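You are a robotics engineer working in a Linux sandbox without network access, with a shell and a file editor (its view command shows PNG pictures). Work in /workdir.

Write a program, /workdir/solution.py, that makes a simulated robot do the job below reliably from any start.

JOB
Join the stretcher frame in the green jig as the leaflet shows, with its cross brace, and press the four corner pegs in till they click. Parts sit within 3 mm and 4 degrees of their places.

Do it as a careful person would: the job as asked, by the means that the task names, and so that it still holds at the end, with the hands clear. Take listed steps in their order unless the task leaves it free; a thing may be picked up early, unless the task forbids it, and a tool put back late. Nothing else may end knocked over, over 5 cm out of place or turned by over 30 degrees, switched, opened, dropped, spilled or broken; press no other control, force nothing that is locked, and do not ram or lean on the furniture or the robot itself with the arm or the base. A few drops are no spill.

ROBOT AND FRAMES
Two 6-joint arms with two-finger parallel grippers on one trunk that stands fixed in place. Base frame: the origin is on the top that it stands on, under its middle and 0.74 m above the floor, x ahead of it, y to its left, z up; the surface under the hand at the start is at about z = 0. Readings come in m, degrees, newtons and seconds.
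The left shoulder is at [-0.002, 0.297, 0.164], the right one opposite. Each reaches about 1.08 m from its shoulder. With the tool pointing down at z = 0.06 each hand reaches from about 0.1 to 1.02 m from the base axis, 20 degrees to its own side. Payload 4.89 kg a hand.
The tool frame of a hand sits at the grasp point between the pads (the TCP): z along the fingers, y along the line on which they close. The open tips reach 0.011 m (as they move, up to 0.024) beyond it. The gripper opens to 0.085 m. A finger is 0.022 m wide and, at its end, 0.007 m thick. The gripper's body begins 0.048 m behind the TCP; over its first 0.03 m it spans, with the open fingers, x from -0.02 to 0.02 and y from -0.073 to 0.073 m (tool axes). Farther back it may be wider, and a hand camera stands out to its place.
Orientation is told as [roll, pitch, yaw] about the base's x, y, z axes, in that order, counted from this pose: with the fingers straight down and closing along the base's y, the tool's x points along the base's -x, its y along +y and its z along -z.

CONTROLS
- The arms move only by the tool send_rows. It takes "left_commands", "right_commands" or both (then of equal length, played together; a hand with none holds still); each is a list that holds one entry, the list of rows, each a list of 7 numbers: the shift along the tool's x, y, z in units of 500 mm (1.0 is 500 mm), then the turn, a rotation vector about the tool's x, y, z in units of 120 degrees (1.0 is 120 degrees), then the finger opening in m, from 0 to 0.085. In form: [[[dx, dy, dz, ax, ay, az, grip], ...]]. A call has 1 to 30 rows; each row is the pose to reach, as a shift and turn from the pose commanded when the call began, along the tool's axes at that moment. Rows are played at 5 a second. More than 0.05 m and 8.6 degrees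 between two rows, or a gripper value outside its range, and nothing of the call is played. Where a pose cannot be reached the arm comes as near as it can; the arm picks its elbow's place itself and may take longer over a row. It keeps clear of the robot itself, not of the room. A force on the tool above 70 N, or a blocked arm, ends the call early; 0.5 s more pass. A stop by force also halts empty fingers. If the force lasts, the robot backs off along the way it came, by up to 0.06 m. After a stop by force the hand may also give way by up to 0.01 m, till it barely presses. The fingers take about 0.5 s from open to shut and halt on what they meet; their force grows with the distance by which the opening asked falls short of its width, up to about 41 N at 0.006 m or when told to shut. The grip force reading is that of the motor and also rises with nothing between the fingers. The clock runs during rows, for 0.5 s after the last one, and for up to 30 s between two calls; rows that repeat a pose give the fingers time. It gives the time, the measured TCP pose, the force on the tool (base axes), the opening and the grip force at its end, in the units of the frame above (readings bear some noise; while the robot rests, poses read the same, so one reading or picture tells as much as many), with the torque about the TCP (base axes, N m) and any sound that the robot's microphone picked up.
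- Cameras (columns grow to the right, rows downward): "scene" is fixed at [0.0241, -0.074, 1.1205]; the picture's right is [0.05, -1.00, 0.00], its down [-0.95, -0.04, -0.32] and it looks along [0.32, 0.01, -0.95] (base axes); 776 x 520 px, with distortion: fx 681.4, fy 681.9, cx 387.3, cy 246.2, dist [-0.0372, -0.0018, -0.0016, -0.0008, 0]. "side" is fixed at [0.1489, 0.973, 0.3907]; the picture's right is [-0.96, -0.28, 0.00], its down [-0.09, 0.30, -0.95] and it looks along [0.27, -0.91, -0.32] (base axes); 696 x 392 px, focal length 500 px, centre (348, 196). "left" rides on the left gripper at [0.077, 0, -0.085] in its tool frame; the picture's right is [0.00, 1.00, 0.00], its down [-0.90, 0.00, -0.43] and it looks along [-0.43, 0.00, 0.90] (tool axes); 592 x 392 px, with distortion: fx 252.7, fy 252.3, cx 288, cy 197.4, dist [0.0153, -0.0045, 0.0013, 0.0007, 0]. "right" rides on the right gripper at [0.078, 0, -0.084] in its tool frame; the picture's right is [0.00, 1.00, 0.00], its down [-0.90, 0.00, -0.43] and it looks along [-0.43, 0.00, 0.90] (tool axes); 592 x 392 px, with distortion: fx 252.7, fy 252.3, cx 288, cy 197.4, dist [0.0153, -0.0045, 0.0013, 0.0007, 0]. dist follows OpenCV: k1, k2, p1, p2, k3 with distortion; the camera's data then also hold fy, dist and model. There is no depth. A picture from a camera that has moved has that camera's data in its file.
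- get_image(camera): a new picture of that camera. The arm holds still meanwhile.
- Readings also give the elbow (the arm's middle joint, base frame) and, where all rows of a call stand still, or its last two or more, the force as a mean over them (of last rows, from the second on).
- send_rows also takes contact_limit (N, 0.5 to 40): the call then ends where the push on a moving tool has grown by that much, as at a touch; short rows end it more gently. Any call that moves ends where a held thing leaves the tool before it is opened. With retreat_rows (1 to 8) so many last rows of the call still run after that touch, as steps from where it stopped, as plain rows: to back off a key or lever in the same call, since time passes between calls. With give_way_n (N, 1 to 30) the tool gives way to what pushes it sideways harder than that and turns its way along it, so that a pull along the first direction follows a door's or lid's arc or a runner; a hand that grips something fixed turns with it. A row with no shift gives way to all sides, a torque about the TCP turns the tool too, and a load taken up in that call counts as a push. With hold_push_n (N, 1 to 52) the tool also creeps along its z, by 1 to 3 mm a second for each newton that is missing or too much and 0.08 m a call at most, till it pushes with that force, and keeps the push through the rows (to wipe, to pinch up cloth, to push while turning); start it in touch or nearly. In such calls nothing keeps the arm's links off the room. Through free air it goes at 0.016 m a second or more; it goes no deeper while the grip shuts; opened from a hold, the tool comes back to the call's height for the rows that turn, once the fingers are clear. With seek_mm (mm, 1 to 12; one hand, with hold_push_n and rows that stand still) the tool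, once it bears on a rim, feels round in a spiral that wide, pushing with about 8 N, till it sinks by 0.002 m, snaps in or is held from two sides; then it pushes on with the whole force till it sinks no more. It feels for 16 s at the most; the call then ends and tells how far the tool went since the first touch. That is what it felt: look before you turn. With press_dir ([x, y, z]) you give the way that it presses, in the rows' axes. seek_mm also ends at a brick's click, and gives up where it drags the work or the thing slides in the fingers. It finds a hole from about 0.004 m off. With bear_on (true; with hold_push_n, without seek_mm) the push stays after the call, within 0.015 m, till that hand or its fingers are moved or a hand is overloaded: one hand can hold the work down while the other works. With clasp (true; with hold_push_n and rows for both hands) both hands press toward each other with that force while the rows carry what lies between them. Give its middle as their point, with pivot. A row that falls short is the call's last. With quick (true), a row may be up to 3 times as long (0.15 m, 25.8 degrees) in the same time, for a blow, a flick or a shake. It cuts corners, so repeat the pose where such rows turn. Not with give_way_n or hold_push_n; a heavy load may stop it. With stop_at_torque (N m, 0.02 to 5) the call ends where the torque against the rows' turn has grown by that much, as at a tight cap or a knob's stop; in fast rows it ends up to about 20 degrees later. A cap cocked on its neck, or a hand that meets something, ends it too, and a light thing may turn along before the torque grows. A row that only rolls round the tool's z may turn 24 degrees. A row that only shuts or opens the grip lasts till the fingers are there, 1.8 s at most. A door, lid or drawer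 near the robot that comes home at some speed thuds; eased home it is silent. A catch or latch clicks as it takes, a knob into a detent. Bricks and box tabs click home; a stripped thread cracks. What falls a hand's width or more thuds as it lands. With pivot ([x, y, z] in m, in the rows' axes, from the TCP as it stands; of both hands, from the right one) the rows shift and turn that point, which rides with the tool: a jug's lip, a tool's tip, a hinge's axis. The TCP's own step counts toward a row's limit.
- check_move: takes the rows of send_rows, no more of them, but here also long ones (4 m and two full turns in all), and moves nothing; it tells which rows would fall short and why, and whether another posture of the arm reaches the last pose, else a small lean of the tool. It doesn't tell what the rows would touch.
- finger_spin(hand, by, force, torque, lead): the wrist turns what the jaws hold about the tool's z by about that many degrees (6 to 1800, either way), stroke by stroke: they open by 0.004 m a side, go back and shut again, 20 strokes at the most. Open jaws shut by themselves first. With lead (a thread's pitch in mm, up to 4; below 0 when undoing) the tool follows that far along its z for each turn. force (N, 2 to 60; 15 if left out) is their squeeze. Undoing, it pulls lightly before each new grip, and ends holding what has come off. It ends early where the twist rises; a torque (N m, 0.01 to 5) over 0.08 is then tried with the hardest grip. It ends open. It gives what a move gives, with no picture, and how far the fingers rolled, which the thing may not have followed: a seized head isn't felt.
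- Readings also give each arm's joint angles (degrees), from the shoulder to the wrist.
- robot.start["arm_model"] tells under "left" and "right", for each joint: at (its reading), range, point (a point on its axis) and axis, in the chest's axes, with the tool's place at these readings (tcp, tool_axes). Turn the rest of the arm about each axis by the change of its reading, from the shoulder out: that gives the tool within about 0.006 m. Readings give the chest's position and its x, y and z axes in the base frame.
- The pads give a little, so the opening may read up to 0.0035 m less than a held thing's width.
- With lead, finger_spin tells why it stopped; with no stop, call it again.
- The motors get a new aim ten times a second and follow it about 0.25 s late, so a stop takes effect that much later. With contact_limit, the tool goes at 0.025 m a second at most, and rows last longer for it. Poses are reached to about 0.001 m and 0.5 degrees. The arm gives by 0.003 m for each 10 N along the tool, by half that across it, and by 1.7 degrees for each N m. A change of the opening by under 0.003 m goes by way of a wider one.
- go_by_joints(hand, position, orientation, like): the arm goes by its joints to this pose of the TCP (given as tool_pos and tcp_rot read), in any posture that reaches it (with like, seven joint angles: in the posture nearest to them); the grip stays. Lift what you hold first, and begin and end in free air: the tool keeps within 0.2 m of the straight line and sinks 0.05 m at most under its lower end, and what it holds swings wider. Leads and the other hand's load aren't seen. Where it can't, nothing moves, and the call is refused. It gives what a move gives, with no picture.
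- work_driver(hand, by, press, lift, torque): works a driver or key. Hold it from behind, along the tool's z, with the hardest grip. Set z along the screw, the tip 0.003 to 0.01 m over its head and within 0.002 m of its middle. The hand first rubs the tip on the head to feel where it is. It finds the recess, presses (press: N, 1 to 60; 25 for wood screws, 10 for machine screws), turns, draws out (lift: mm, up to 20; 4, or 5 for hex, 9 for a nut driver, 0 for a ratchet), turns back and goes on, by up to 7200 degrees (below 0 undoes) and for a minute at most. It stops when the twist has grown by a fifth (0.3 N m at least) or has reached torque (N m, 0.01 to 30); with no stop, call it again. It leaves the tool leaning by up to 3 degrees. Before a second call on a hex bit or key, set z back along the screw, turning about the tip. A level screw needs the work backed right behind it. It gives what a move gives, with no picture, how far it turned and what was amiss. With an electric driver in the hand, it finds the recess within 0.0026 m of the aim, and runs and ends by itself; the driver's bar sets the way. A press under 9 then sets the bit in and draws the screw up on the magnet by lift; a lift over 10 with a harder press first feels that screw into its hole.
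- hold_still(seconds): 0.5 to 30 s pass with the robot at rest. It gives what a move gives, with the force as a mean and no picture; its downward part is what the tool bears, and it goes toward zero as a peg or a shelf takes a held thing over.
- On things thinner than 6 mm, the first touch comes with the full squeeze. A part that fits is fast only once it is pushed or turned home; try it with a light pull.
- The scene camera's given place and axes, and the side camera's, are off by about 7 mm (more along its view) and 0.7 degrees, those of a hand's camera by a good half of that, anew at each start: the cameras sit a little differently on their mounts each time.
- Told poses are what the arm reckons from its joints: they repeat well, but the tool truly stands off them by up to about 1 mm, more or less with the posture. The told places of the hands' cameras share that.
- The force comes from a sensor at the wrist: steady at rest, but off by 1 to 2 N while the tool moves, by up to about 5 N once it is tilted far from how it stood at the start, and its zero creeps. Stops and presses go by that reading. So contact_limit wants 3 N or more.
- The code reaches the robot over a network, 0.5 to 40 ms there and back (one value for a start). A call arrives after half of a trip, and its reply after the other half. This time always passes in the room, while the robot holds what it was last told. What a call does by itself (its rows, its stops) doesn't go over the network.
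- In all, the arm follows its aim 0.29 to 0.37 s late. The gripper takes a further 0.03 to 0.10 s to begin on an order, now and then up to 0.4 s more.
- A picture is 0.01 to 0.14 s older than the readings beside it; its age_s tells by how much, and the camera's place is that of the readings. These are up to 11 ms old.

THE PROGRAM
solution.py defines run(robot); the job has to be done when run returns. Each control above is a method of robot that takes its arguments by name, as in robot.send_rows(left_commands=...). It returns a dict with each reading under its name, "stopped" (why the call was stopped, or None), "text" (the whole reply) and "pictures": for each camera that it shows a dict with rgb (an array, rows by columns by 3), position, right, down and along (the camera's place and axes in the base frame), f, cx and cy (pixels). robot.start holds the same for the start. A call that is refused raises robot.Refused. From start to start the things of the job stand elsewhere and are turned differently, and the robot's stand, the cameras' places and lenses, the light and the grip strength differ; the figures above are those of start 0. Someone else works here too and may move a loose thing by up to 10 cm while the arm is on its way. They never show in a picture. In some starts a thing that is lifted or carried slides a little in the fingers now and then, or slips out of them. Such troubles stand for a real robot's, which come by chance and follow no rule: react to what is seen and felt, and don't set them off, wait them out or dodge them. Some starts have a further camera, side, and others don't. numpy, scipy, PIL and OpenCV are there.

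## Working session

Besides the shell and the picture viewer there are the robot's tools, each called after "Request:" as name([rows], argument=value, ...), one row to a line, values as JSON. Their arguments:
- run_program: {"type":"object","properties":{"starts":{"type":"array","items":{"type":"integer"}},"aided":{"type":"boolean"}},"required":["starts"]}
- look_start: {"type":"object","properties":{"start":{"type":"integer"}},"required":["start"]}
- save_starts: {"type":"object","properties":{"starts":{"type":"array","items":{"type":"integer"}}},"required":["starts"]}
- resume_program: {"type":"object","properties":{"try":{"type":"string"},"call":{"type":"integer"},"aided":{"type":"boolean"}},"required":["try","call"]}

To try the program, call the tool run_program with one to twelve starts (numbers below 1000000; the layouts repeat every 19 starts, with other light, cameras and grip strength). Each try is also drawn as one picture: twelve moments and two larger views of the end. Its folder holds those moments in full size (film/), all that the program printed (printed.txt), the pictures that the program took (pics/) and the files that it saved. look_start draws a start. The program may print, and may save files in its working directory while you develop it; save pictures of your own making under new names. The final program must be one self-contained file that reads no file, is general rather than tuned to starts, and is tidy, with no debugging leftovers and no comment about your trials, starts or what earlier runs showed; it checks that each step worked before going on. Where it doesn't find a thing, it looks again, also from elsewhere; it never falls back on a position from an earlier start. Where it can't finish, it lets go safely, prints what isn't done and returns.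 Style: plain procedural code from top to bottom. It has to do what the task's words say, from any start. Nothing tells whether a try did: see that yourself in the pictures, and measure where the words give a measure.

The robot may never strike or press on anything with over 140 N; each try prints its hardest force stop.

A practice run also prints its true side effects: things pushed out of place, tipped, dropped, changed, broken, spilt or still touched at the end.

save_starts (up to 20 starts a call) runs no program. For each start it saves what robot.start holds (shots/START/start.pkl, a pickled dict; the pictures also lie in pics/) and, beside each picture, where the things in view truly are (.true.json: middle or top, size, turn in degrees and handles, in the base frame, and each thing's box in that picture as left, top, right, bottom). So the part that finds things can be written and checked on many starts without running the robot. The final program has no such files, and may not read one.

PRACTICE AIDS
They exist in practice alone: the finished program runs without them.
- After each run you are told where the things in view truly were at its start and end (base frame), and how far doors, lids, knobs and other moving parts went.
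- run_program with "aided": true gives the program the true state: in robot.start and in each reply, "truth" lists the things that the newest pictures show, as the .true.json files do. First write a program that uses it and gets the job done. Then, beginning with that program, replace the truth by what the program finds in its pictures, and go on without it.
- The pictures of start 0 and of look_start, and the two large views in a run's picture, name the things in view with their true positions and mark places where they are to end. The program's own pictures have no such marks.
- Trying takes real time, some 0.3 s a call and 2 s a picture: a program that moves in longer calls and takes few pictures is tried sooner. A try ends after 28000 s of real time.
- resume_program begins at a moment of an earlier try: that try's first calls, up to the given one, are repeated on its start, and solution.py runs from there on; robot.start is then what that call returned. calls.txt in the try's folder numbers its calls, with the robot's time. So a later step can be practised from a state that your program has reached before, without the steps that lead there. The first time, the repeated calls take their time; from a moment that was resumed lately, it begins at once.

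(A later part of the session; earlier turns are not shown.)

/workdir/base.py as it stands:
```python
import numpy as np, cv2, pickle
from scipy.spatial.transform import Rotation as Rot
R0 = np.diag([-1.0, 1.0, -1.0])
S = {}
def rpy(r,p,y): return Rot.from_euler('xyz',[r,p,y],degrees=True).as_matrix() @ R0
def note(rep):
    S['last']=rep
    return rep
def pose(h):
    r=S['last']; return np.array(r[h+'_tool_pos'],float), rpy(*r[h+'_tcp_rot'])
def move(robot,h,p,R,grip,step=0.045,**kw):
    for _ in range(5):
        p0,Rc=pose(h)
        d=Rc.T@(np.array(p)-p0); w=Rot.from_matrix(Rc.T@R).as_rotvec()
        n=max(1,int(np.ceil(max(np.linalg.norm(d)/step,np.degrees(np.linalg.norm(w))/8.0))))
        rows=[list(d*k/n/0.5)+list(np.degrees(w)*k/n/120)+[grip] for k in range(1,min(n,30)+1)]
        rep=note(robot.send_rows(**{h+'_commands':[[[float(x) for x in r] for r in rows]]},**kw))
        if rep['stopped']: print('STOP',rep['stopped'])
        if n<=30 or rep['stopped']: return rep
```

```bash
cd /workdir; ls runs/002_start0 runs/002_start0/pics; cat runs/002_start0/calls.txt | cut -c1-200; cd runs/002_start0/pics; python3 -c "
import cv2,glob,numpy as np
fs=sorted(glob.glob('*.png')); print(fs)
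fs=[f for f in fs if not f.startswith('000')]
ims=[cv2.imread(f) for f in fs]
cv2.imwrite('/workdir/tmp/a.png',np.vstack([cv2.resize(ims[i],None,fx=2.5,fy=2.5,interpolation=cv2.INTER_CUBIC)[::-1,::-1] for i in (1,)]))
cv2.imwrite('/workdir/tmp/b.png',np.vstack([cv2.resize(ims[i],None,fx=2.5,fy=2.5,interpolation=cv2.INTER_CUBIC)[::-1,::-1] for i in (2,)]))
cv2.imwrite('/workdir/tmp/c.png',np.vstack([np.hstack(ims[3:5]),np.hstack(ims[5:7]),np.hstack(ims[8:10])]))
"
```

```text
runs/002_start0:
calls.txt
film
film.png
pics
printed.txt
solution.py

runs/002_start0/pics:
000_left.json
000_left.png
000_right.json
000_right.png
000_scene.json
000_scene.png
000_side.json
000_side.png
002_left.json
002_left.png
004_left.json
004_left.png
006_left.json
006_left.png
009_left.json
009_left.png
011_left.json
011_left.png
013_left.json
013_left.png
016_left.json
016_left.png
018_right.json
018_right.png
020_right.json
020_right.png
023_right.json
023_right.png
024_scene.json
024_scene.png
1 1.1 s send_rows
2 1.1 s get_image
3 2.6 s send_rows
4 2.6 s get_image
5 3.9 s send_rows
6 3.9 s get_image
7 5.4 s send_rows
8 5.5 s get_image
9 7.0 s send_rows
10 7.0 s get_image
11 10.1 s send_rows
12 10.2 s get_image
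13 11.9 s send_rows
14 12.0 s get_image
15 13.7 s send_rows
16 13.7 s get_image
17 15.1 s send_rows
18 15.1 s get_image
19 18.2 s send_rows
20 18.2 s get_image
21 18.2 s get_image
['000_left.png', '000_right.png', '000_scene.png', '000_side.png', '002_left.png', '004_left.png', '006_left.png', '009_left.png', '011_left.png', '013_left.png', '016_left.png', '018_right.png', '020_right.png', '023_right.png', '024_scene.png']
```

View /workdir/tmp/a.png

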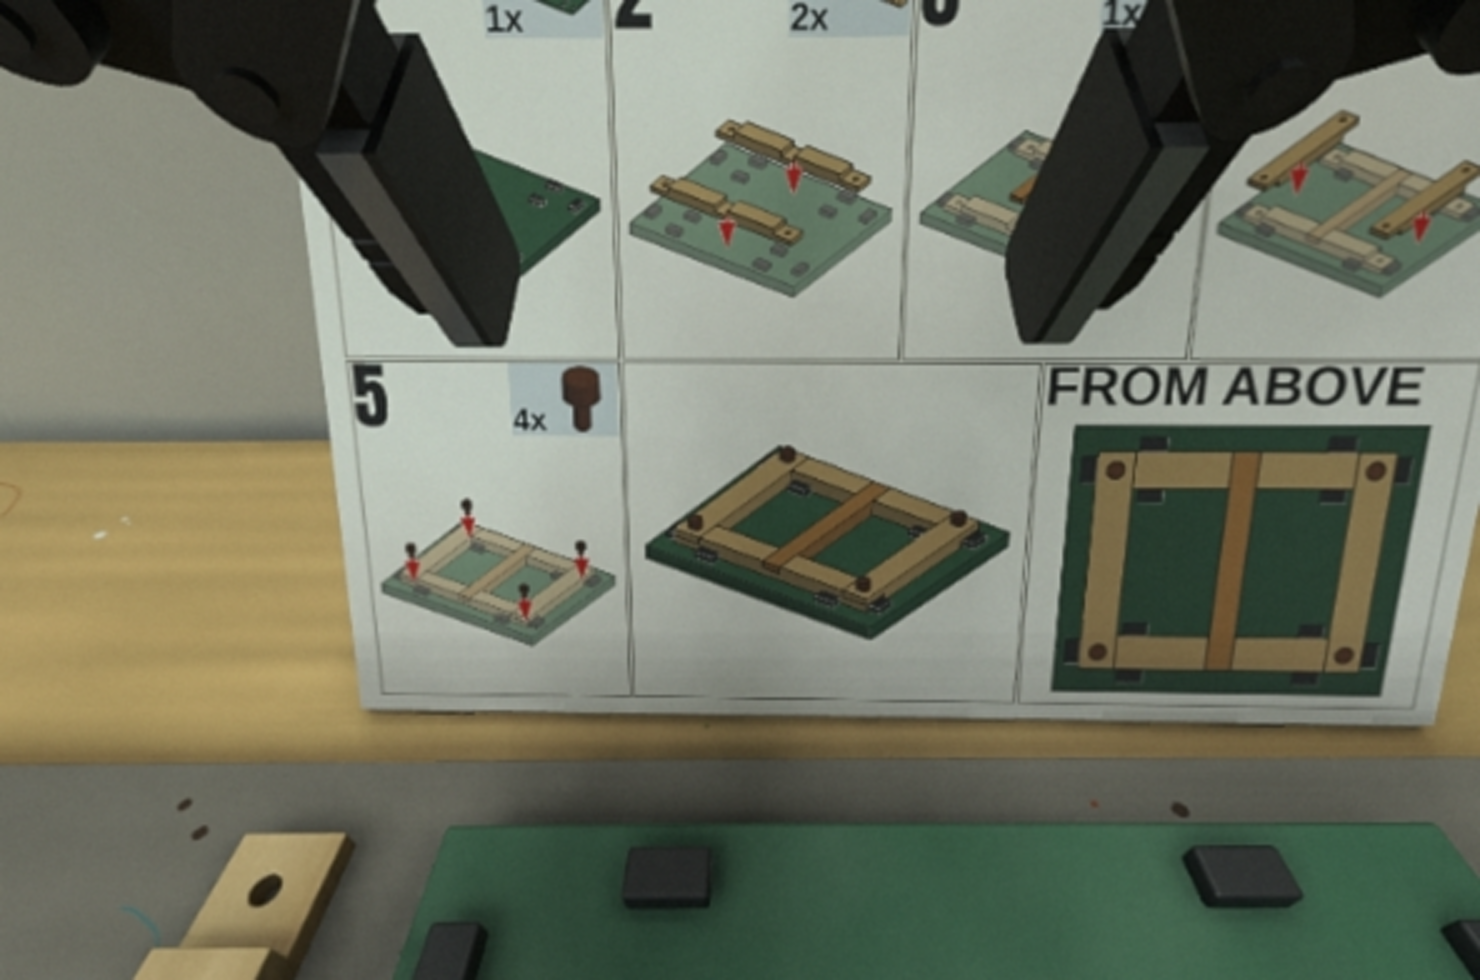

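View /workdir/tmp/c.png

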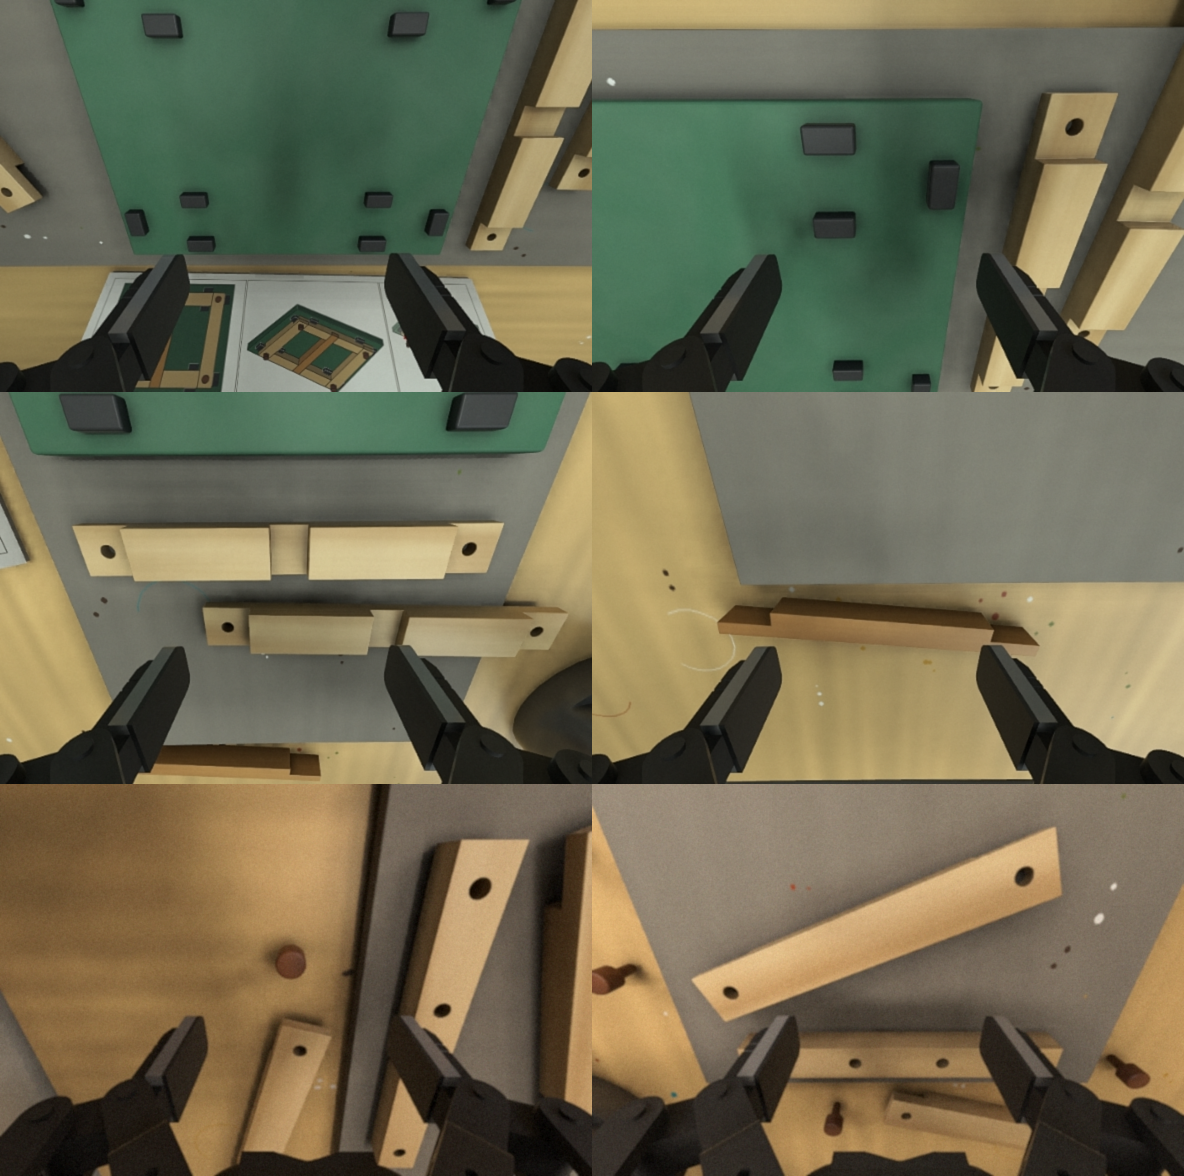

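View /workdir/runs/002_start0/film.png

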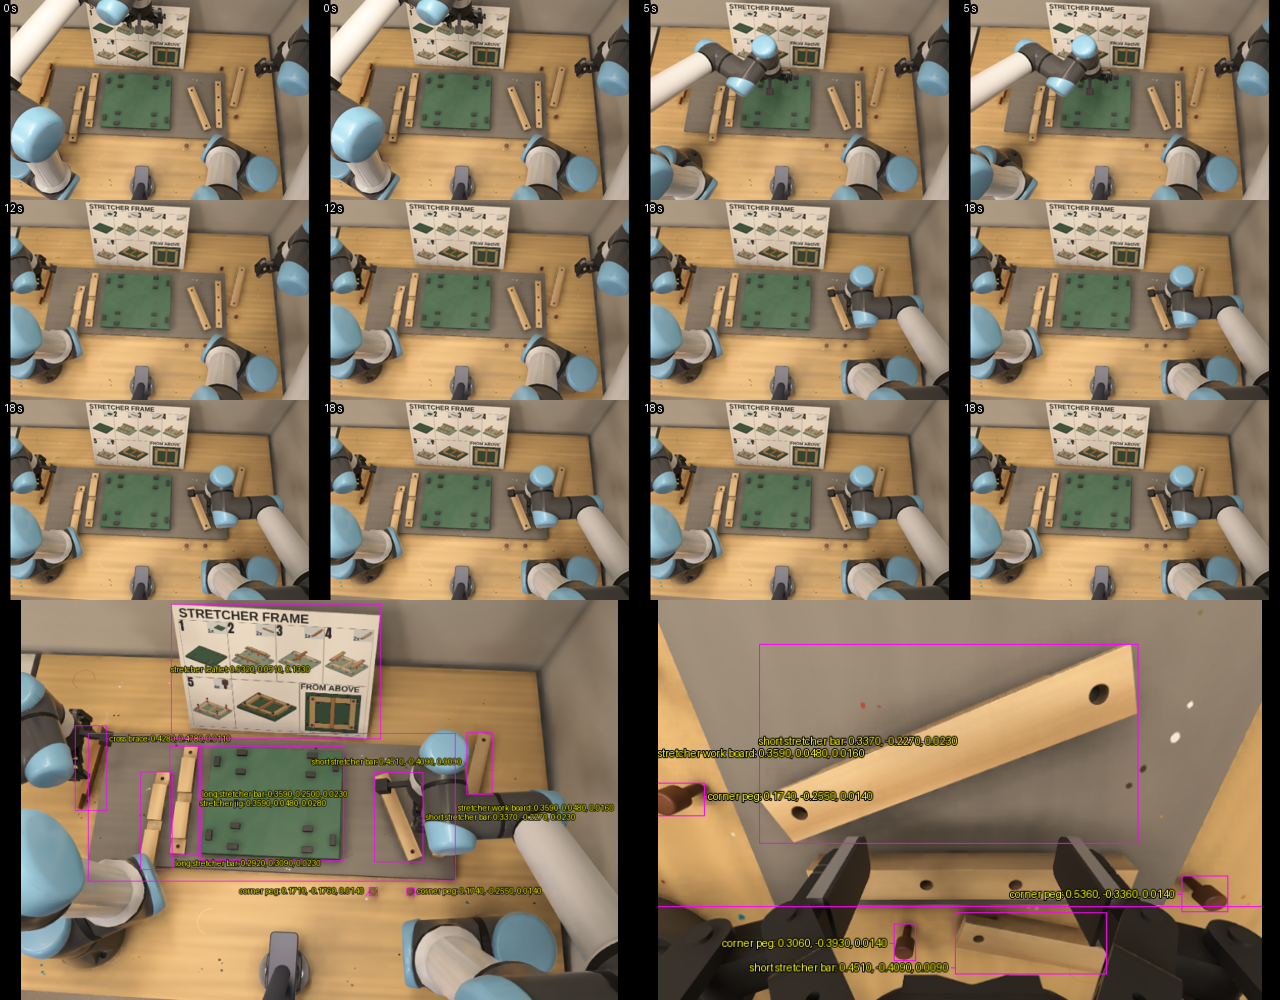

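```bash
cd /workdir; cat runs/002_start0/pics/011_left.json; echo; cat runs/002_start0/pics/020_right.json; echo; python3 -c "
import pickle,numpy as np
exec(open('base.py').read())
for s in range(19):
    d=pickle.load(open(f'shots/{s}/start.pkl','rb'))
    o=[]
    for h in ('left','right'):
        p=d['pictures'][h]; R=rpy(*d[h+'_tcp_rot']); t=np.array(d[h+'_tool_pos'])
        o.append((R.T@(p['position']-t)).round(4)); o.append((R.T@p['along']).round(4))
    print(s,*o,p['f'],p['cx'],p['cy'],p['dist'][:2], d['pictures']['scene']['f'], d['arm_model']['left']['point'][0], d['left_tcp_rot'], d['right_tcp_rot'])
"
```

```text
{"position": [0.2225, 0.151, 0.1657], "right": [0.0007, 1.0, -0.0014], "down": [0.9047, -0.0, 0.4261], "along": [0.4261, -0.0015, -0.9047], "f": 252.7, "cx": 288.0, "cy": 197.4, "fy": 252.3, "dist": [0.0153, -0.0045, 0.0013, 0.0007, 0], "model": "radial", "age_s": 0.037}
{"position": [0.2522, -0.3891, 0.1435], "right": [0.0002, 1.0, -0.001], "down": [0.9031, 0.0003, 0.4294], "along": [0.4294, -0.0011, -0.9031], "f": 252.7, "cx": 288.0, "cy": 197.4, "fy": 252.3, "dist": [0.0153, -0.0045, 0.0013, 0.0007, 0], "model": "radial", "age_s": 0.024}
0 [ 0.0769  0.0003 -0.0852] [-4.294e-01 -8.000e-04  9.031e-01] [ 0.0778  0.0004 -0.0836] [-4.298e-01 -8.000e-04  9.029e-01] 252.7 288.0 197.4 [ 0.0153 -0.0045] 681.4 [0.06, 0.42, 0.0] [0.0, 0.0, 0.0] [0.0, 0.0, 0.0]
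1 [ 0.0769 -0.0001 -0.0851] [-0.4287  0.      0.9035] [ 0.0774 -0.0001 -0.0839] [-4.297e-01  2.000e-04  9.030e-01] 252.7 288.0 197.4 [ 0.0153 -0.0045] 635.9 [0.06, 0.42, 0.0] [0.0, 0.0, 0.0] [0.0, 0.0, 0.0]
2 [ 0.0767  0.0003 -0.0855] [-0.4299 -0.0011  0.9028] [ 0.0761  0.0001 -0.0839] [-4.298e-01 -5.000e-04  9.029e-01] 252.7 288.0 197.4 [ 0.0153 -0.0045] 552.6 [0.06, 0.42, 0.0] [-0.1, 0.0, 0.1] [0.0, 0.0, 0.0]
3 [ 0.0769  0.0006 -0.085 ] [-4.310e-01 -4.000e-04  9.023e-01] [ 0.0762  0.0001 -0.0836] [-4.309e-01  2.000e-04  9.024e-01] 252.7 288.0 197.4 [ 0.0153 -0.0045] 600.1 [0.06, 0.42, 0.0] [0.0, 0.0, 0.0] [0.0, 0.1, 0.0]
4 [ 0.0768 -0.0005 -0.0855] [-0.4303  0.      0.9027] [ 0.0775 -0.0007 -0.0838] [-4.306e-01  6.000e-04  9.026e-01] 252.7 288.0 197.4 [ 0.0153 -0.0045] 649.5 [0.06, 0.42, 0.0] [0.0, 0.0, 0.0] [0.0, -0.1, 0.0]
5 [ 0.0766 -0.0005 -0.0852] [-0.4317 -0.0012  0.902 ] [ 0.0772 -0.0004 -0.084 ] [-0.4312 -0.0011  0.9023] 252.7 288.0 197.4 [ 0.0153 -0.0045] 703.6 [0.06, 0.42, 0.0] [0.0, 0.0, 0.0] [0.0, 0.0, 0.0]
6 [ 0.077  -0.0004 -0.0853] [-0.4302 -0.0013  0.9028] [ 0.0772  0.0003 -0.0842] [-0.4297 -0.0018  0.903 ] 252.7 288.0 197.4 [ 0.0153 -0.0045] 546.5 [0.06, 0.42, 0.0] [0.0, 0.0, -0.1] [0.0, 0.0, -0.1]
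7 [ 0.0767 -0.0003 -0.0853] [-0.4302  0.0028  0.9028] [ 0.0768 -0.0005 -0.0841] [-0.4296  0.003   0.9031] 252.7 288.0 197.4 [ 0.0153 -0.0045] 647.8 [0.06, 0.42, 0.0] [0.0, 0.0, 0.0] [0.0, 0.0, 0.0]
8 [ 0.0769  0.0006 -0.0854] [-4.300e-01  3.000e-04  9.028e-01] [ 0.0765  0.0008 -0.0836] [-4.296e-01  3.000e-04  9.030e-01] 252.7 288.0 197.4 [ 0.0153 -0.0045] 668.2 [0.06, 0.42, 0.0] [0.0, 0.0, 0.0] [0.0, 0.0, 0.0]
9 [ 0.077   0.     -0.0855] [-4.309e-01  3.000e-04  9.024e-01] [ 0.0771  0.0007 -0.084 ] [-4.312e-01  4.000e-04  9.022e-01] 252.7 288.0 197.4 [ 0.0153 -0.0045] 565.9 [0.06, 0.42, 0.0] [0.0, 0.0, 0.1] [0.0, 0.0, 0.0]
10 [ 0.0767  0.0001 -0.0851] [-0.4294 -0.0017  0.9032] [ 0.0763  0.     -0.0842] [-0.4294 -0.0011  0.9031] 252.7 288.0 197.4 [ 0.0153 -0.0045] 703.6 [0.06, 0.42, 0.0] [0.0, 0.0, 0.0] [0.0, 0.1, 0.0]
11 [ 0.0769 -0.0001 -0.085 ] [-0.4285  0.      0.9035] [ 0.0772  0.0008 -0.0838] [-4.296e-01 -4.000e-04  9.031e-01] 252.7 288.0 197.4 [ 0.0153 -0.0045] 703.6 [0.06, 0.42, 0.0] [0.0, 0.0, 0.0] [0.0, 0.1, -0.1]
12 [ 0.0762 -0.0002 -0.0851] [-0.429  -0.0014  0.9033] [ 0.0771 -0.0003 -0.084 ] [-0.4299 -0.0014  0.9029] 252.7 288.0 197.4 [ 0.0153 -0.0045] 664.2 [0.06, 0.42, 0.0] [0.0, 0.0, 0.0] [0.0, -0.1, -0.1]
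13 [ 0.0771  0.     -0.0852] [-4.306e-01  1.000e-04  9.026e-01] [ 0.0769  0.0008 -0.084 ] [-4.296e-01  1.000e-04  9.031e-01] 252.7 288.0 197.4 [ 0.0153 -0.0045] 531.5 [0.06, 0.42, 0.0] [0.0, 0.0, 0.0] [0.0, -0.1, 0.0]
14 [ 0.077   0.0004 -0.0851] [-0.4308  0.0014  0.9024] [ 0.0763  0.0004 -0.0835] [-0.4309  0.0015  0.9024] 252.7 288.0 197.4 [ 0.0153 -0.0045] 539.0 [0.06, 0.42, 0.0] [-0.1, 0.1, 0.0] [0.0, 0.0, 0.0]
15 [ 0.0768  0.0001 -0.0853] [-0.4287 -0.0012  0.9034] [ 0.0763 -0.0003 -0.0839] [-4.287e-01 -3.000e-04  9.034e-01] 252.7 288.0 197.4 [ 0.0153 -0.0045] 564.5 [0.06, 0.42, 0.0] [0.0, 0.0, 0.0] [0.0, 0.0, 0.0]
16 [ 0.0771 -0.0003 -0.0854] [-4.310e-01 -4.000e-04  9.023e-01] [ 0.0775 -0.0001 -0.0837] [-0.4301 -0.0012  0.9028] 252.7 288.0 197.4 [ 0.0153 -0.0045] 577.6 [0.06, 0.42, 0.0] [0.0, 0.0, -0.1] [0.0, 0.0, 0.0]
17 [ 0.0768  0.0003 -0.0852] [-4.311e-01  2.000e-04  9.024e-01] [ 0.0763  0.0002 -0.084 ] [-4.302e-01  6.000e-04  9.028e-01] 252.7 288.0 197.4 [ 0.0153 -0.0045] 585.3 [0.06, 0.42, 0.0] [0.1, 0.1, 0.1] [0.0, -0.1, 0.0]
18 [ 0.0768  0.     -0.0852] [-4.306e-01 -8.000e-04  9.025e-01] [ 0.0763  0.     -0.0839] [-4.305e-01 -4.000e-04  9.026e-01] 252.7 288.0 197.4 [ 0.0153 -0.0045] 667.2 [0.06, 0.42, 0.0] [0.0, -0.1, 0.0] [0.0, 0.0, 0.0]
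```

```bash
cd /workdir; python3 -c "
import cv2,numpy as np,pickle
ims=[]
for s in range(1,11):
    d=pickle.load(open(f'shots/{s}/start.pkl','rb'))
    for h in ('left','right'):
        im=d['pictures'][h]['rgb'][:,:,::-1].copy()
        cv2.putText(im,str(s)+h[0],(10,30),0,1,(0,0,255),2)
        cv2.line(im,(288,200),(288,392),(255,0,0),1); cv2.line(im,(0,250),(592,250),(255,0,0),1)
        ims.append(cv2.resize(im,None,fx=0.65,fy=0.65,interpolation=cv2.INTER_AREA))
cv2.imwrite('tmp/a.png',np.vstack([np.hstack(ims[4*k:4*k+4]) for k in range(5)]))
"; grep -E "^t:|left_tool_pos|left_tcp_rot" runs/002_start0/printed.txt | head -24; for f in runs/002_start0/pics/0*_left.json; do cut -c1-150 $f; echo; done
```

```text
t: 1.1
left_tool_pos: [0.5002, 0.05, 0.3001]
left_tcp_rot: [-0.1, -0.1, 0.0]
['stopped', 'text', 't', 'left_tool_pos', 'left_tcp_rot', 'left_ft_force', 'left_moment', 'left_finger_gap', 'left_grip_force', 'left_joint angles', 'left_elbow', 'right_tool_pos', 'right_tcp_rot', 'right_ft_force', 'right_moment', 'right_finger_gap', 'right_grip_force', 'right_joint angles', 'right_elbow', "left joints allow a turn about the tool's z of", 'chest position', 'chest axes', 'truth', 'pictures'] []
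t: 2.6
left_tool_pos: [0.4999, 0.1005, 0.2008]
left_tcp_rot: [0.2, -24.9, -0.1]
['stopped', 'text', 't', 'left_tool_pos', 'left_tcp_rot', 'left_ft_force', 'left_moment', 'left_finger_gap', 'left_grip_force', 'left_joint angles', 'left_elbow', 'right_tool_pos', 'right_tcp_rot', 'right_ft_force', 'right_moment', 'right_finger_gap', 'right_grip_force', 'right_joint angles', 'right_elbow', "left joints allow a turn about the tool's z of", 'chest position', 'chest axes', 'truth', 'pictures'] []
t: 3.9
left_tool_pos: [0.4995, -0.0004, 0.1992]
left_tcp_rot: [0.4, -24.9, -0.1]
['stopped', 'text', 't', 'left_tool_pos', 'left_tcp_rot', 'left_ft_force', 'left_moment', 'left_finger_gap', 'left_grip_force', 'left_joint angles', 'left_elbow', 'right_tool_pos', 'right_tcp_rot', 'right_ft_force', 'right_moment', 'right_finger_gap', 'right_grip_force', 'right_joint angles', 'right_elbow', "left joints allow a turn about the tool's z of", 'chest position', 'chest axes', 'truth', 'pictures'] []
t: 5.4
left_tool_pos: [0.4004, 0.05, 0.1596]
left_tcp_rot: [-0.5, -0.3, 0.0]
['stopped', 'text', 't', 'left_tool_pos', 'left_tcp_rot', 'left_ft_force', 'left_moment', 'left_finger_gap', 'left_grip_force', 'left_joint angles', 'left_elbow', 'right_tool_pos', 'right_tcp_rot', 'right_ft_force', 'right_moment', 'right_finger_gap', 'right_grip_force', 'right_joint angles', 'right_elbow', "left joints allow a turn about the tool's z of", 'chest position', 'chest axes', 'truth', 'pictures'] []
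t: 7.0
left_tool_pos: [0.2992, 0.1506, 0.0802]
left_tcp_rot: [0.0, 0.2, 0.0]
['stopped', 'text', 't', 'left_tool_pos', 'left_tcp_rot', 'left_ft_force', 'left_moment', 'left_finger_gap', 'left_grip_force', 'left_joint angles', 'left_elbow', 'right_tool_pos', 'right_tcp_rot', 'right_ft_force', 'right_moment', 'right_finger_gap', 'right_grip_force', 'right_joint angles', 'right_elbow', "left joints allow a turn about the tool's z of", 'chest position', 'chest axes', 'truth', 'pictures'] []
t: 10.1
left_tool_pos: [0.3609, 0.2793, 0.1004]
left_tcp_rot: [0.3, -0.2, 89.9]
['stopped', 'text', 't', 'left_tool_pos', 'left_tcp_rot', 'left_ft_force', 'left_moment', 'left_finger_gap', 'left_grip_force', 'left_joint angles', 'left_elbow', 'right_tool_pos', 'right_tcp_rot', 'right_ft_force', 'right_moment', 'right_finger_gap', 'right_grip_force', 'right_joint angles', 'right_elbow', "left joints allow a turn about the tool's z of", 'chest position', 'chest axes', 'truth', 'pictures'] []
{"position": [0.4837, 0.0172, 0.3936], "right": [0.0003, 1.0, -0.0008], "down": [0.9031, 0.0, 0.4294], "along": [0.4294, -0.0008, -0.9031], "f": 252.7

{"position": [0.4231, 0.0502, 0.3854], "right": [0.0003, 1.0, -0.0023], "down": [0.9022, 0.0007, 0.4313], "along": [0.4313, -0.0022, -0.9022], "f": 25

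{"position": [0.3944, 0.1005, 0.2455], "right": [0.0004, 1.0, 0.0009], "down": [0.6383, -0.0009, 0.7697], "along": [0.7697, 0.0003, -0.6383], "f": 252

{"position": [0.394, -0.0007, 0.2441], "right": [-0.0013, 1.0, 0.0044], "down": [0.6378, -0.0025, 0.7702], "along": [0.7702, 0.0037, -0.6378], "f": 25

{"position": [0.3229, 0.0509, 0.2446], "right": [0.0003, 1.0, -0.0103], "down": [0.9013, 0.0042, 0.4333], "along": [0.4333, -0.0094, -0.9012], "f": 25

{"position": [0.2225, 0.151, 0.1657], "right": [0.0007, 1.0, -0.0014], "down": [0.9047, -0.0, 0.4261], "along": [0.4261, -0.0015, -0.9047], "f": 252.7

{"position": [0.3606, 0.2024, 0.1853], "right": [-1.0, 0.0018, 0.005], "down": [0.0039, 0.9018, 0.4322], "along": [-0.0037, 0.4322, -0.9018], "f": 252

{"position": [0.4294, 0.3835, 0.1646], "right": [-1.0, 0.0033, -0.0017], "down": [0.0023, 0.9037, 0.428], "along": [0.003, 0.428, -0.9037], "f": 252.7
```

View /workdir/tmp/a.png

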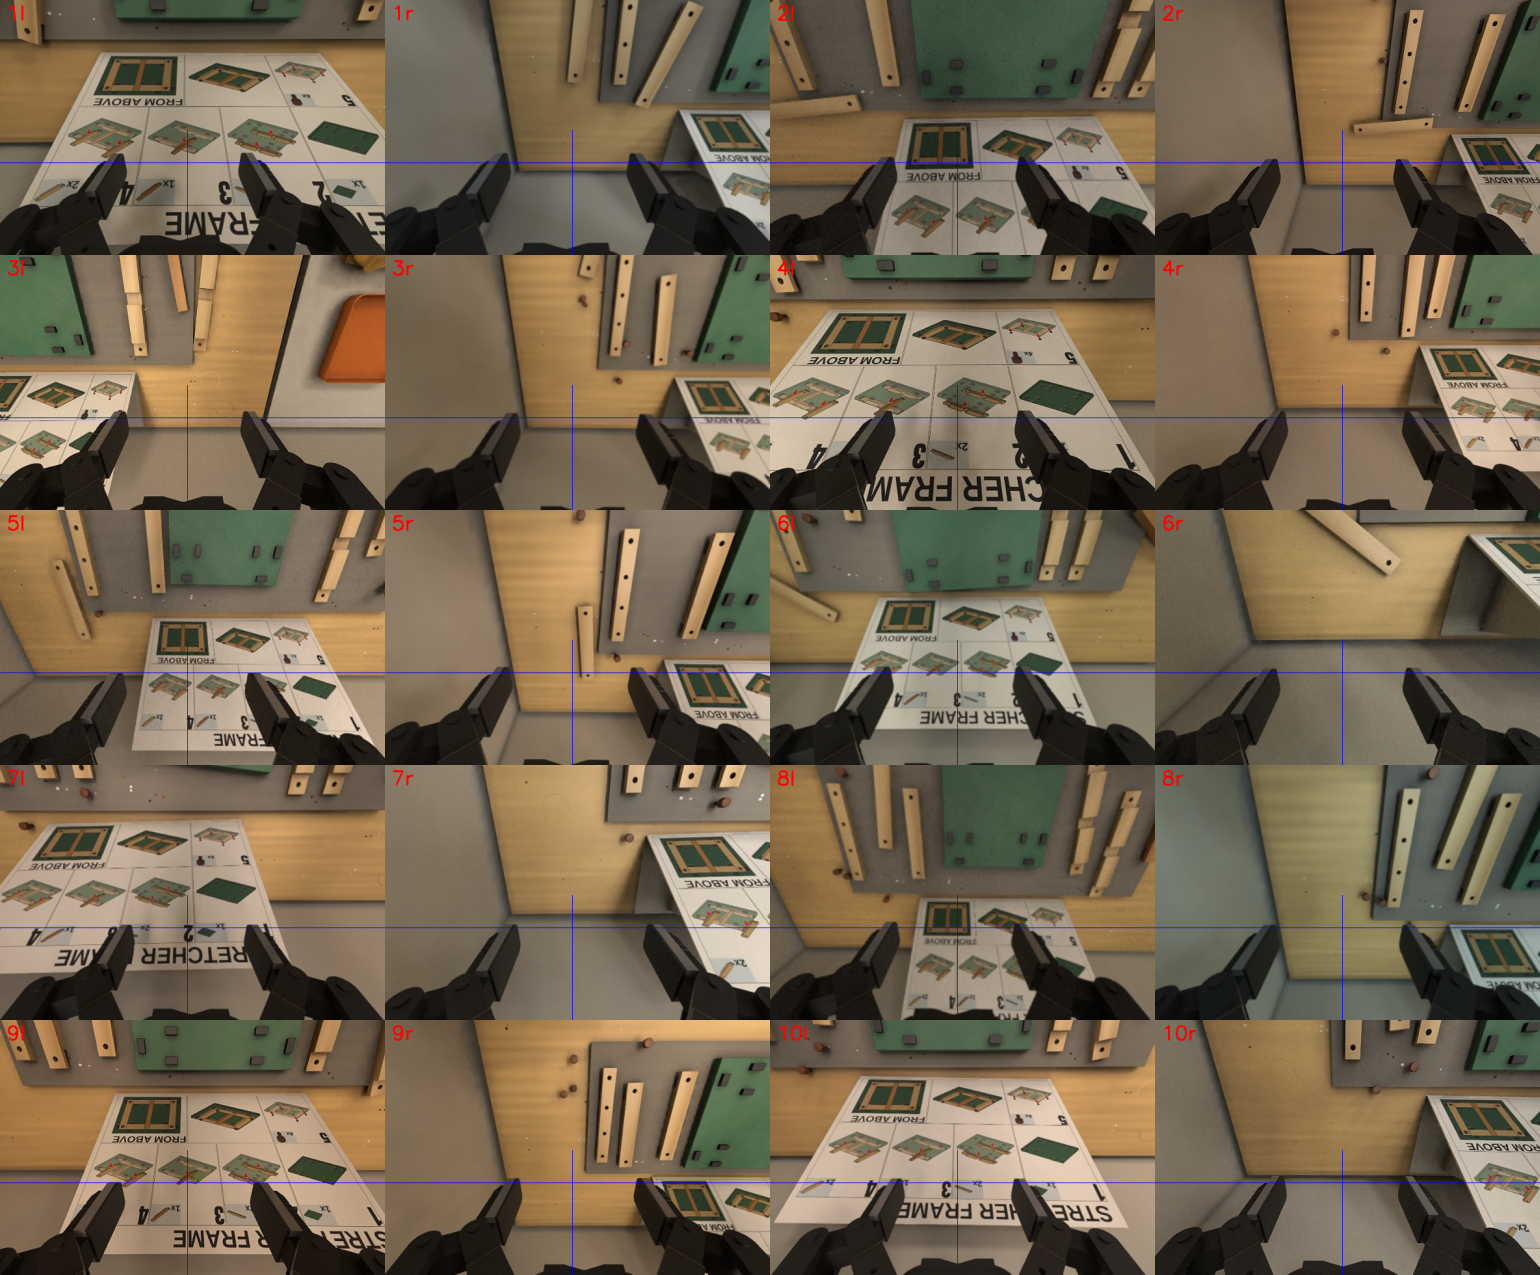

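```bash
cd /workdir; cat > base.py <<'EOF'
import numpy as np, cv2, pickle
from scipy.spatial.transform import Rotation as Rot
np.set_printoptions(precision=4,suppress=True,linewidth=200)
R0 = np.diag([-1.0, 1.0, -1.0])
S = {'cmd':{}, 'grip':{}, 'log':[]}
def rpy(r,p,y): return Rot.from_euler('xyz',[r,p,y],degrees=True).as_matrix() @ R0
def note(rep):
    S['last']=rep
    return rep
def pose(h):
    r=S['last']; return np.array(r[h+'_tool_pos'],float), rpy(*r[h+'_tcp_rot'])
def init(robot):
    note(robot.start)
    for h in ('left','right'):
        S['cmd'][h]=pose(h); S['grip'][h]=min(0.085,robot.start[h+'_finger_gap'])
def move(robot,h,p,R=None,grip=None,step=0.045,rest=0,**kw):
    if R is None: R=S['cmd'][h][1]
    if p is None: p=S['cmd'][h][0]
    if grip is None: grip=S['grip'][h]
    S['grip'][h]=grip
    for _ in range(20):
        p0,Rc=S['cmd'][h]
        d=Rc.T@(np.array(p)-p0); w=Rot.from_matrix(Rc.T@R).as_rotvec()
        n=max(1,int(np.ceil(max(np.linalg.norm(d)/step,np.degrees(np.linalg.norm(w))/8.0))))
        ks=[min(k,n) for k in range(1,n+rest+1)][:30]
        rows=[list(d*k/n/0.5)+list(np.degrees(w)*k/n/120)+[grip] for k in ks]
        rep=note(robot.send_rows(**{h+'_commands':[[[float(x) for x in r] for r in rows]]},**kw))
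        f=ks[-1]/n
        S['cmd'][h]=(p0+Rc@d*f, Rc@Rot.from_rotvec(w*f).as_matrix())
        if rep['stopped']:
            print('STOP',rep['stopped']); S['cmd'][h]=pose(h)
        if f==1 or rep['stopped']: return rep
def err(h,tag=''):
    p,R=pose(h); pc,Rc=S['cmd'][h]
    print(tag,h,'t',S['last']['t'],'pos',p,'err mm',(p-pc)*1000,'deg',np.degrees(Rot.from_matrix(R@Rc.T).as_rotvec()).round(2),'F',S['last'][h+'_ft_force'],'gap',S['last'][h+'_finger_gap'],S['last'][h+'_grip_force'])
def snap(robot,h,tag=''):
    r=robot.get_image(camera=h)
    S['log'].append(dict(tag=tag,cam=h,pic=r['pictures'][h],rd={k:v for k,v in S['last'].items() if k not in('pictures',)},truth=r.get('truth')))
    return r['pictures'][h]
def save(): pickle.dump(S['log'],open('log.pkl','wb'))
def camlook(h,target,dist,yaw,pitch=0,roll=0):
    R=rpy(0,0,yaw)@Rot.from_euler('yx',[pitch,roll],degrees=True).as_matrix()
    d=R@np.array([-0.26,0,0.966])
    return np.array(target)-d*dist-R@np.array([0.077,0,-0.085]),R
EOF
cat base.py > solution.py; cat >> solution.py <<'EOF'
def run(robot):
    init(robot)
    def shot(h,p,R,tag,g=None):
        move(robot,h,p,R,g); err(h,'a')
        note(robot.hold_still(seconds=0.5)); err(h,'b')
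        note(robot.hold_still(seconds=1)); err(h,'c')
        pic=snap(robot,h,tag); t,Rt=pose(h); print('   cam in tool',Rt.T@(pic['position']-t),Rt.T@pic['along'],Rt.T@pic['right'])
    c=np.array([0.309,0.098,0.028])
    h='left'
    move(robot,h,[0.35,0.1,0.3])
    for yaw,pi,ro,d in ((0,0,0,0.3),(45,-15,0,0.28),(90,0,0,0.28),(90,20,10,0.26),(0,20,-15,0.26),(-45,-15,0,0.26),(-90,0,0,0.28),(-90,-15,20,0.25)):
        shot(h,*camlook(h,c,d,yaw,pi,ro),'jig')
    for yaw,pi,ro,d in ((-60,0,0,0.15),(0,-15,0,0.16),(0,15,0,0.16),(90,0,0,0.16)):
        shot(h,*camlook(h,c+[-0.085,0.1,0],d,yaw,pi,ro),'corner')
    for yaw,pi,ro,d in ((90,0,0,0.18),(90,20,0,0.18),(30,0,0,0.18),(-60,-15,0,0.18),(-90,10,0,0.18)):
        shot(h,*camlook(h,[0.309,0.3,0.03],d,yaw,pi,ro),'long')
    for yaw,pi,ro,d in ((-90,0,0,0.17),(-30,-10,0,0.17),(60,15,0,0.17),(90,0,0,0.17)):
        shot(h,*camlook(h,[0.372,0.526,0.02],d,yaw,pi,ro),'brace')
    h='right'
    for yaw,pi,ro,d in ((0,0,0,0.3),(45,-15,0,0.28),(90,0,0,0.28),(0,20,-15,0.26),(-45,-15,0,0.26),(-90,0,0,0.28)):
        shot(h,*camlook(h,c,d,yaw,pi,ro),'jig')
    for yaw,pi,ro,d in ((-90,0,0,0.18),(-90,30,0,0.18),(0,0,0,0.18),(90,0,0,0.18),(90,30,0,0.18)):
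        shot(h,*camlook(h,[0.309,-0.172,0.03],d,yaw,pi,ro),'short')
    for yaw,pi,ro,d in ((90,0,0,0.15),(0,30,0,0.15),(-45,30,0,0.15),(-90,0,0,0.15)):
        shot(h,*camlook(h,[0.36,-0.337,0.014],d,yaw,pi,ro),'peg')
    save()
EOF
python3 - <<'EOF'
exec(open('/workdir/base.py').read())
for a in ((0,0,0,0.15),(0,-15,0,0.16),(0,15,0,0.16),(0,30,0,0.15)):
    p,R=camlook('l',[0,0,0],a[3],*a[:3]); print(p,R[:,2],p+R@[0.077,0,-0.085])
EOF
```

```text
[0.038  0.     0.0599] [ 0.  0. -1.] [-0.039   0.      0.1449]
[0.0162 0.     0.0764] [ 0.2588  0.     -0.9659] [-0.0802  0.      0.1385]
[0.0522 0.     0.058 ] [-0.2588  0.     -0.9659] [-0.0002  0.      0.1601]
[0.0629 0.     0.0329] [-0.5    0.    -0.866] [0.0387 0.     0.145 ]
```

Request:
run_program(starts=[18], aided=true)

```text
start 18: the program ran to its end; ended at 170 s after 145 calls; force stops 0; side effects: none; picture: runs/003_start18/film.png
truly, at the start (base frame, m): stretcher jig middle [0.268, 0.094, 0.028], turned -2.0 degrees; long stretcher bar middle [0.309, 0.3, 0.023], turned 0.0 degrees; short stretcher bar middle [0.309, -0.104, 0.023], turned 0.0 degrees; long stretcher bar middle [0.309, 0.368, 0.023], turned 0.0 degrees; short stretcher bar middle [0.309, -0.172, 0.023], turned 0.0 degrees; cross brace middle [0.372, 0.526, 0.011], turned 4.0 degrees; corner peg middle [0.36, -0.337, 0.014], turned -19.0 degrees; corner peg middle [0.486, -0.228, 0.014], turned 79.0 degrees; corner peg middle [0.171, -0.16, 0.028], turned 34.0 degrees; corner peg middle [0.478, -0.161, 0.014], turned -30.0 degrees; stretcher leaflet middle [0.577, 0.098, 0.133], turned -90.0 degrees; stretcher work board middle [0.309, 0.098, 0.016], turned -90.0 degrees
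truly, at the end (base frame, m): stretcher jig middle [0.268, 0.094, 0.028], turned -2.0 degrees; long stretcher bar middle [0.309, 0.3, 0.023], turned 0.0 degrees; short stretcher bar middle [0.309, -0.104, 0.023], turned 0.0 degrees; long stretcher bar middle [0.309, 0.368, 0.023], turned 0.0 degrees; short stretcher bar middle [0.309, -0.172, 0.023], turned 0.0 degrees; cross brace middle [0.372, 0.526, 0.011], turned 4.0 degrees; corner peg middle [0.36, -0.337, 0.014], turned -19.0 degrees; corner peg middle [0.486, -0.228, 0.014], turned 79.0 degrees; corner peg middle [0.171, -0.16, 0.028], turned 34.0 degrees; corner peg middle [0.478, -0.161, 0.014], turned -30.0 degrees; orange tray middle [0.404, 0.947, 0.015], turned -90.0 degrees; folded yellow t-shirt middle [0.159, 0.889, 0.031], turned -89.0 degrees; folded yellow t-shirt middle [0.15, 0.892, 0.01], turned -91.0 degrees
 gap 0.0851 0.0
b right t 149.8 pos [ 0.3088 -0.1013  0.0919] err mm [-0.2     0.106   0.0277] deg [-0.   0.   0.1] F [-0.7, -0.7, -0.3] gap 0.0851 0.0
c right t 151.3 pos [ 0.3088 -0.1012  0.092 ] err mm [-0.2     0.206   0.1277] deg [-0.   0.   0.1] F [-1.2, -1.1, -0.1] gap 0.0851 0.1
   cam in tool [ 0.0766 -0.0006 -0.0838] [-0.429  -0.0014  0.9033] [-0.0008  1.      0.0011]
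a right t 153.0 pos [ 0.3596 -0.2992  0.0738] err mm [-0.4 -0.2 -0.1] deg [ 0.2 -0.2 -0. ] F [-0.4, 0.3, 0.3] gap 0.0851 0.1
b right t 154.0 pos [ 0.3596 -0.299   0.0735] err mm [-0.4  0.  -0.4] deg [-0. -0.  0.] F [-0.5, 0.5, 0.4] gap 0.0851 0.0
c right t 155.6 pos [ 0.3596 -0.299   0.0735] err mm [-0.4  0.  -0.4] deg [-0. -0.  0.] F [-0.5, 0.4, 0.5] gap 0.0851 0.0
   cam in tool [ 0.0771 -0.0008 -0.0841] [-0.4304 -0.0005  0.9027] [0.     1.     0.0007]
a right t 158.9 pos [ 0.4224 -0.3371  0.0463] err mm [-0.459  -0.1    -0.5749] deg [-0.17  0.1  -0.1 ] F [-1.3, -0.7, -0.1] gap 0.0851 0.0
b right t 159.9 pos [ 0.4224 -0.3371  0.0464] err mm [-0.459  -0.1    -0.4749] deg [-0.17  0.   -0.1 ] F [-1.5, -0.9, 0.3] gap 0.0851 0.1
c right t 161.4 pos [ 0.4224 -0.3371  0.0464] err mm [-0.459  -0.1    -0.4749] deg [-0.17  0.   -0.1 ] F [-0.9, -1.4, 0.4] gap 0.0851 0.0
   cam in tool [ 0.0761 -0.0002 -0.0841] [-0.4314 -0.001   0.9022] [-0.0008  1.      0.0008]
STOP stopped in row 4 (right hand): the arm was blocked (forearm on something outside); the commanded pose is now the measured one
a right t 163.6 pos [ 0.4157 -0.339   0.0461] err mm [0. 0. 0.] deg [0. 0. 0.] F [-0.3, -1.4, 0.3] gap 0.0851 0.1
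b right t 164.6 pos [ 0.4158 -0.3389  0.0461] err mm [0.1 0.1 0. ] deg [ 0.08 -0.02 -0.05] F [-0.5, -1.8, 0.2] gap 0.0851 0.1
c right t 166.1 pos [ 0.4158 -0.3389  0.0461] err mm [0.1 0.1 0. ] deg [ 0.08 -0.02 -0.05] F [-0.2, -1.6, 0.2] gap 0.0851 0.1
   cam in tool [ 0.0762  0.0001 -0.0842] [-0.4319 -0.0001  0.902 ] [0.0002 1.     0.0002]
STOP stopped in row 6 (right hand): the arm was blocked (forearm on something outside); the commanded pose is now the measured one
a right t 167.8 pos [ 0.3951 -0.3516  0.0568] err mm [0. 0. 0.] deg [0. 0. 0.] F [-0.3, -0.4, 0.3] gap 0.0851 0.1
b right t 168.8 pos [ 0.3951 -0.3516  0.0568] err mm [0. 0. 0.] deg [0. 0. 0.] F [0.2, -0.3, 0.2] gap 0.0851 0.0
c right t 170.3 pos [ 0.3951 -0.3516  0.0568] err mm [0. 0. 0.] deg [0. 0. 0.] F [-0.1, -0.5, 0.5] gap 0.0851 0.1
   cam in tool [ 0.0761  0.0003 -0.0838] [-0.4318  0.0005  0.902 ] [-0.001   1.     -0.0011]
```

```bash
cd /workdir; ls runs/003_start18 runs/003_start18/film; grep -A1 -E "^c " runs/003_start18/printed.txt | cut -c1-110 | head -50; grep STOP runs/003_start18/printed.txt
```

```text
runs/003_start18:
calls.txt
film
film.png
log.pkl
pics
printed.txt
solution.py

runs/003_start18/film:
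00_0s.png
01_12s.png
02_30s.png
03_41s.png
04_53s.png
05_72s.png
06_83s.png
07_102s.png
08_115s.png
09_129s.png
10_156s.png
11_170s.png
c left t 5.2 pos [0.3081 0.0983 0.2331] err mm [0.1 0.3 0.3] deg [ 0.  -0.1  0. ] F [0.6, 0.3, 0.8] gap 0.0851
   cam in tool [ 0.0767  0.0001 -0.0854] [-0.4307 -0.0009  0.9025] [-0.0001  1.      0.0009]
--
c left t 9.6 pos [0.2777 0.0663 0.2082] err mm [-0.2235 -0.6235 -0.047 ] deg [-0.14  0.14 -0.3 ] F [-0.1, -0.5
   cam in tool [ 0.0763  0.0003 -0.085 ] [-0.4311 -0.0014  0.9023] [0.0002 1.     0.0017]
--
c left t 14.1 pos [0.3087 0.1013 0.2135] err mm [-0.3  -0.9   0.02] deg [ 0.3 -0.   0. ] F [-0.4, -0.3, 0.1] g
   cam in tool [ 0.0764 -0.0003 -0.0854] [-0.4291 -0.0014  0.9033] [-0.0005  1.      0.0013]
--
c left t 17.9 pos [0.2821 0.1634 0.1788] err mm [-0.345  -0.2632  0.1989] deg [ 0.08  0.02 -0.09] F [0.5, 1.4,
   cam in tool [ 0.0769 -0.0001 -0.0852] [-0.4293 -0.0016  0.9032] [-0.0013  1.      0.0012]
--
c left t 23.6 pos [0.3742 0.0584 0.1754] err mm [-0.4632 -0.0203 -0.3136] deg [0.08 0.02 0.19] F [0.0, 0.0, 1.
   cam in tool [ 0.077   0.0004 -0.0854] [-0.4321 -0.0004  0.9018] [-0.0006  0.9999  0.0003]
--
c left t 28.5 pos [0.2853 0.1212 0.1905] err mm [ 0.2891 -0.7891 -0.4311] deg [0.07 0.07 0.1 ] F [0.5, 0.6, 0.
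   cam in tool [ 0.0768  0.0004 -0.0851] [-0.4313 -0.0003  0.9023] [0.0002 1.     0.0004]
--
c left t 32.9 pos [0.3083 0.0931 0.2134] err mm [-0.7  -0.7  -0.08] deg [-0.1  0.  -0.1] F [0.0, 0.9, 0.3] gap
   cam in tool [ 0.0774  0.0002 -0.0852] [-0.4307  0.0012  0.9026] [ 0.      1.     -0.0012]
--
c left t 37.0 pos [0.3616 0.1265 0.1728] err mm [-0.1645 -0.4141 -0.1694] deg [-0.04  0.15  0.03] F [1.1, 1.9,
   cam in tool [ 0.0771 -0.     -0.0854] [-0.4301  0.0009  0.9027] [-0.0016  1.0001 -0.0017]
--
c left t 41.2 pos [0.2426 0.1647 0.0882] err mm [-0.4   -0.391  0.3  ] deg [-0.05  0.09 -0.  ] F [0.2, 0.5, 0.
   cam in tool [ 0.0769  0.0005 -0.0853] [-0.4309 -0.0001  0.9024] [0.0001 1.     0.0002]
--
c left t 46.1 pos [0.2398 0.1981 0.1046] err mm [-0.3903  0.1     0.248 ] deg [-0.   0.2  0.1] F [-0.7, 0.0, 0
   cam in tool [ 0.0763  0.0003 -0.085 ] [-0.4305 -0.0016  0.9026] [-0.0009  1.      0.0014]
--
c left t 50.2 pos [0.2759 0.198  0.0859] err mm [-0.2972  0.     -0.1276] deg [ 0.1  -0.   -0.03] F [-0.6, 0.7
   cam in tool [ 0.0769  0.0003 -0.0852] [-0.4314 -0.0014  0.9022] [-0.0002  1.      0.0014]
--
c left t 55.8 pos [0.2232 0.233  0.0973] err mm [-0.8  -0.4  -0.26] deg [ 0.1  0.2 -0.2] F [-0.3, 0.3, -0.4] g
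   cam in tool [ 0.0764 -0.0004 -0.0855] [-0.4293 -0.0006  0.9032] [-0.0005  1.      0.0005]
--
c left t 59.7 pos [0.3087 0.3302 0.1184] err mm [-0.3   0.   -0.48] deg [ 0.1  0.3 -0.2] F [0.1, 0.3, 0.6] gap
   cam in tool [ 0.0767 -0.     -0.0854] [-0.4294 -0.0022  0.9032] [-0.0004  1.      0.0022]
--
c left t 63.6 pos [0.3088 0.3582 0.1034] err mm [-0.2    -0.5775  0.2091] deg [ 0.1 -0.  -0.2] F [1.1, 1.6, 0.
   cam in tool [ 0.0768 -0.0003 -0.0852] [-0.4289 -0.0011  0.9034] [-0.0013  1.      0.0005]
--
c left t 68.5 pos [0.3348 0.3144 0.1188] err mm [-0.354 -0.7   -0.08 ] deg [0.04 0.14 0.3 ] F [-0.5, 0.4, 0.1]
   cam in tool [ 0.0763  0.0002 -0.0853] [-0.4304 -0.002   0.9026] [-0.0006  1.      0.0019]
--
c left t 74.2 pos [0.3112 0.2944 0.1238] err mm [-0.8836 -0.2591  0.1322] deg [-0.   0.   0.2] F [0.7, 1.4, 0.
   cam in tool [ 0.077   0.0005 -0.0849] [-0.4317 -0.      0.9021] [-0.0005  1.     -0.0002]
--
c left t 78.4 pos [0.3089 0.2548 0.1119] err mm [-0.1    -0.025  -0.3855] deg [-0.1   0.2   0.13] F [-1.4, 0.5
   cam in tool [ 0.077   0.0003 -0.0853] [-0.4302  0.0011  0.9027] [-0.0006  1.     -0.0015]
STOP stopped in row 4 (right hand): the arm was blocked (forearm on something outside); the commanded pose is now the measured one
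STOP stopped in row 6 (right hand): the arm was blocked (forearm on something outside); the commanded pose is now the measured one
```

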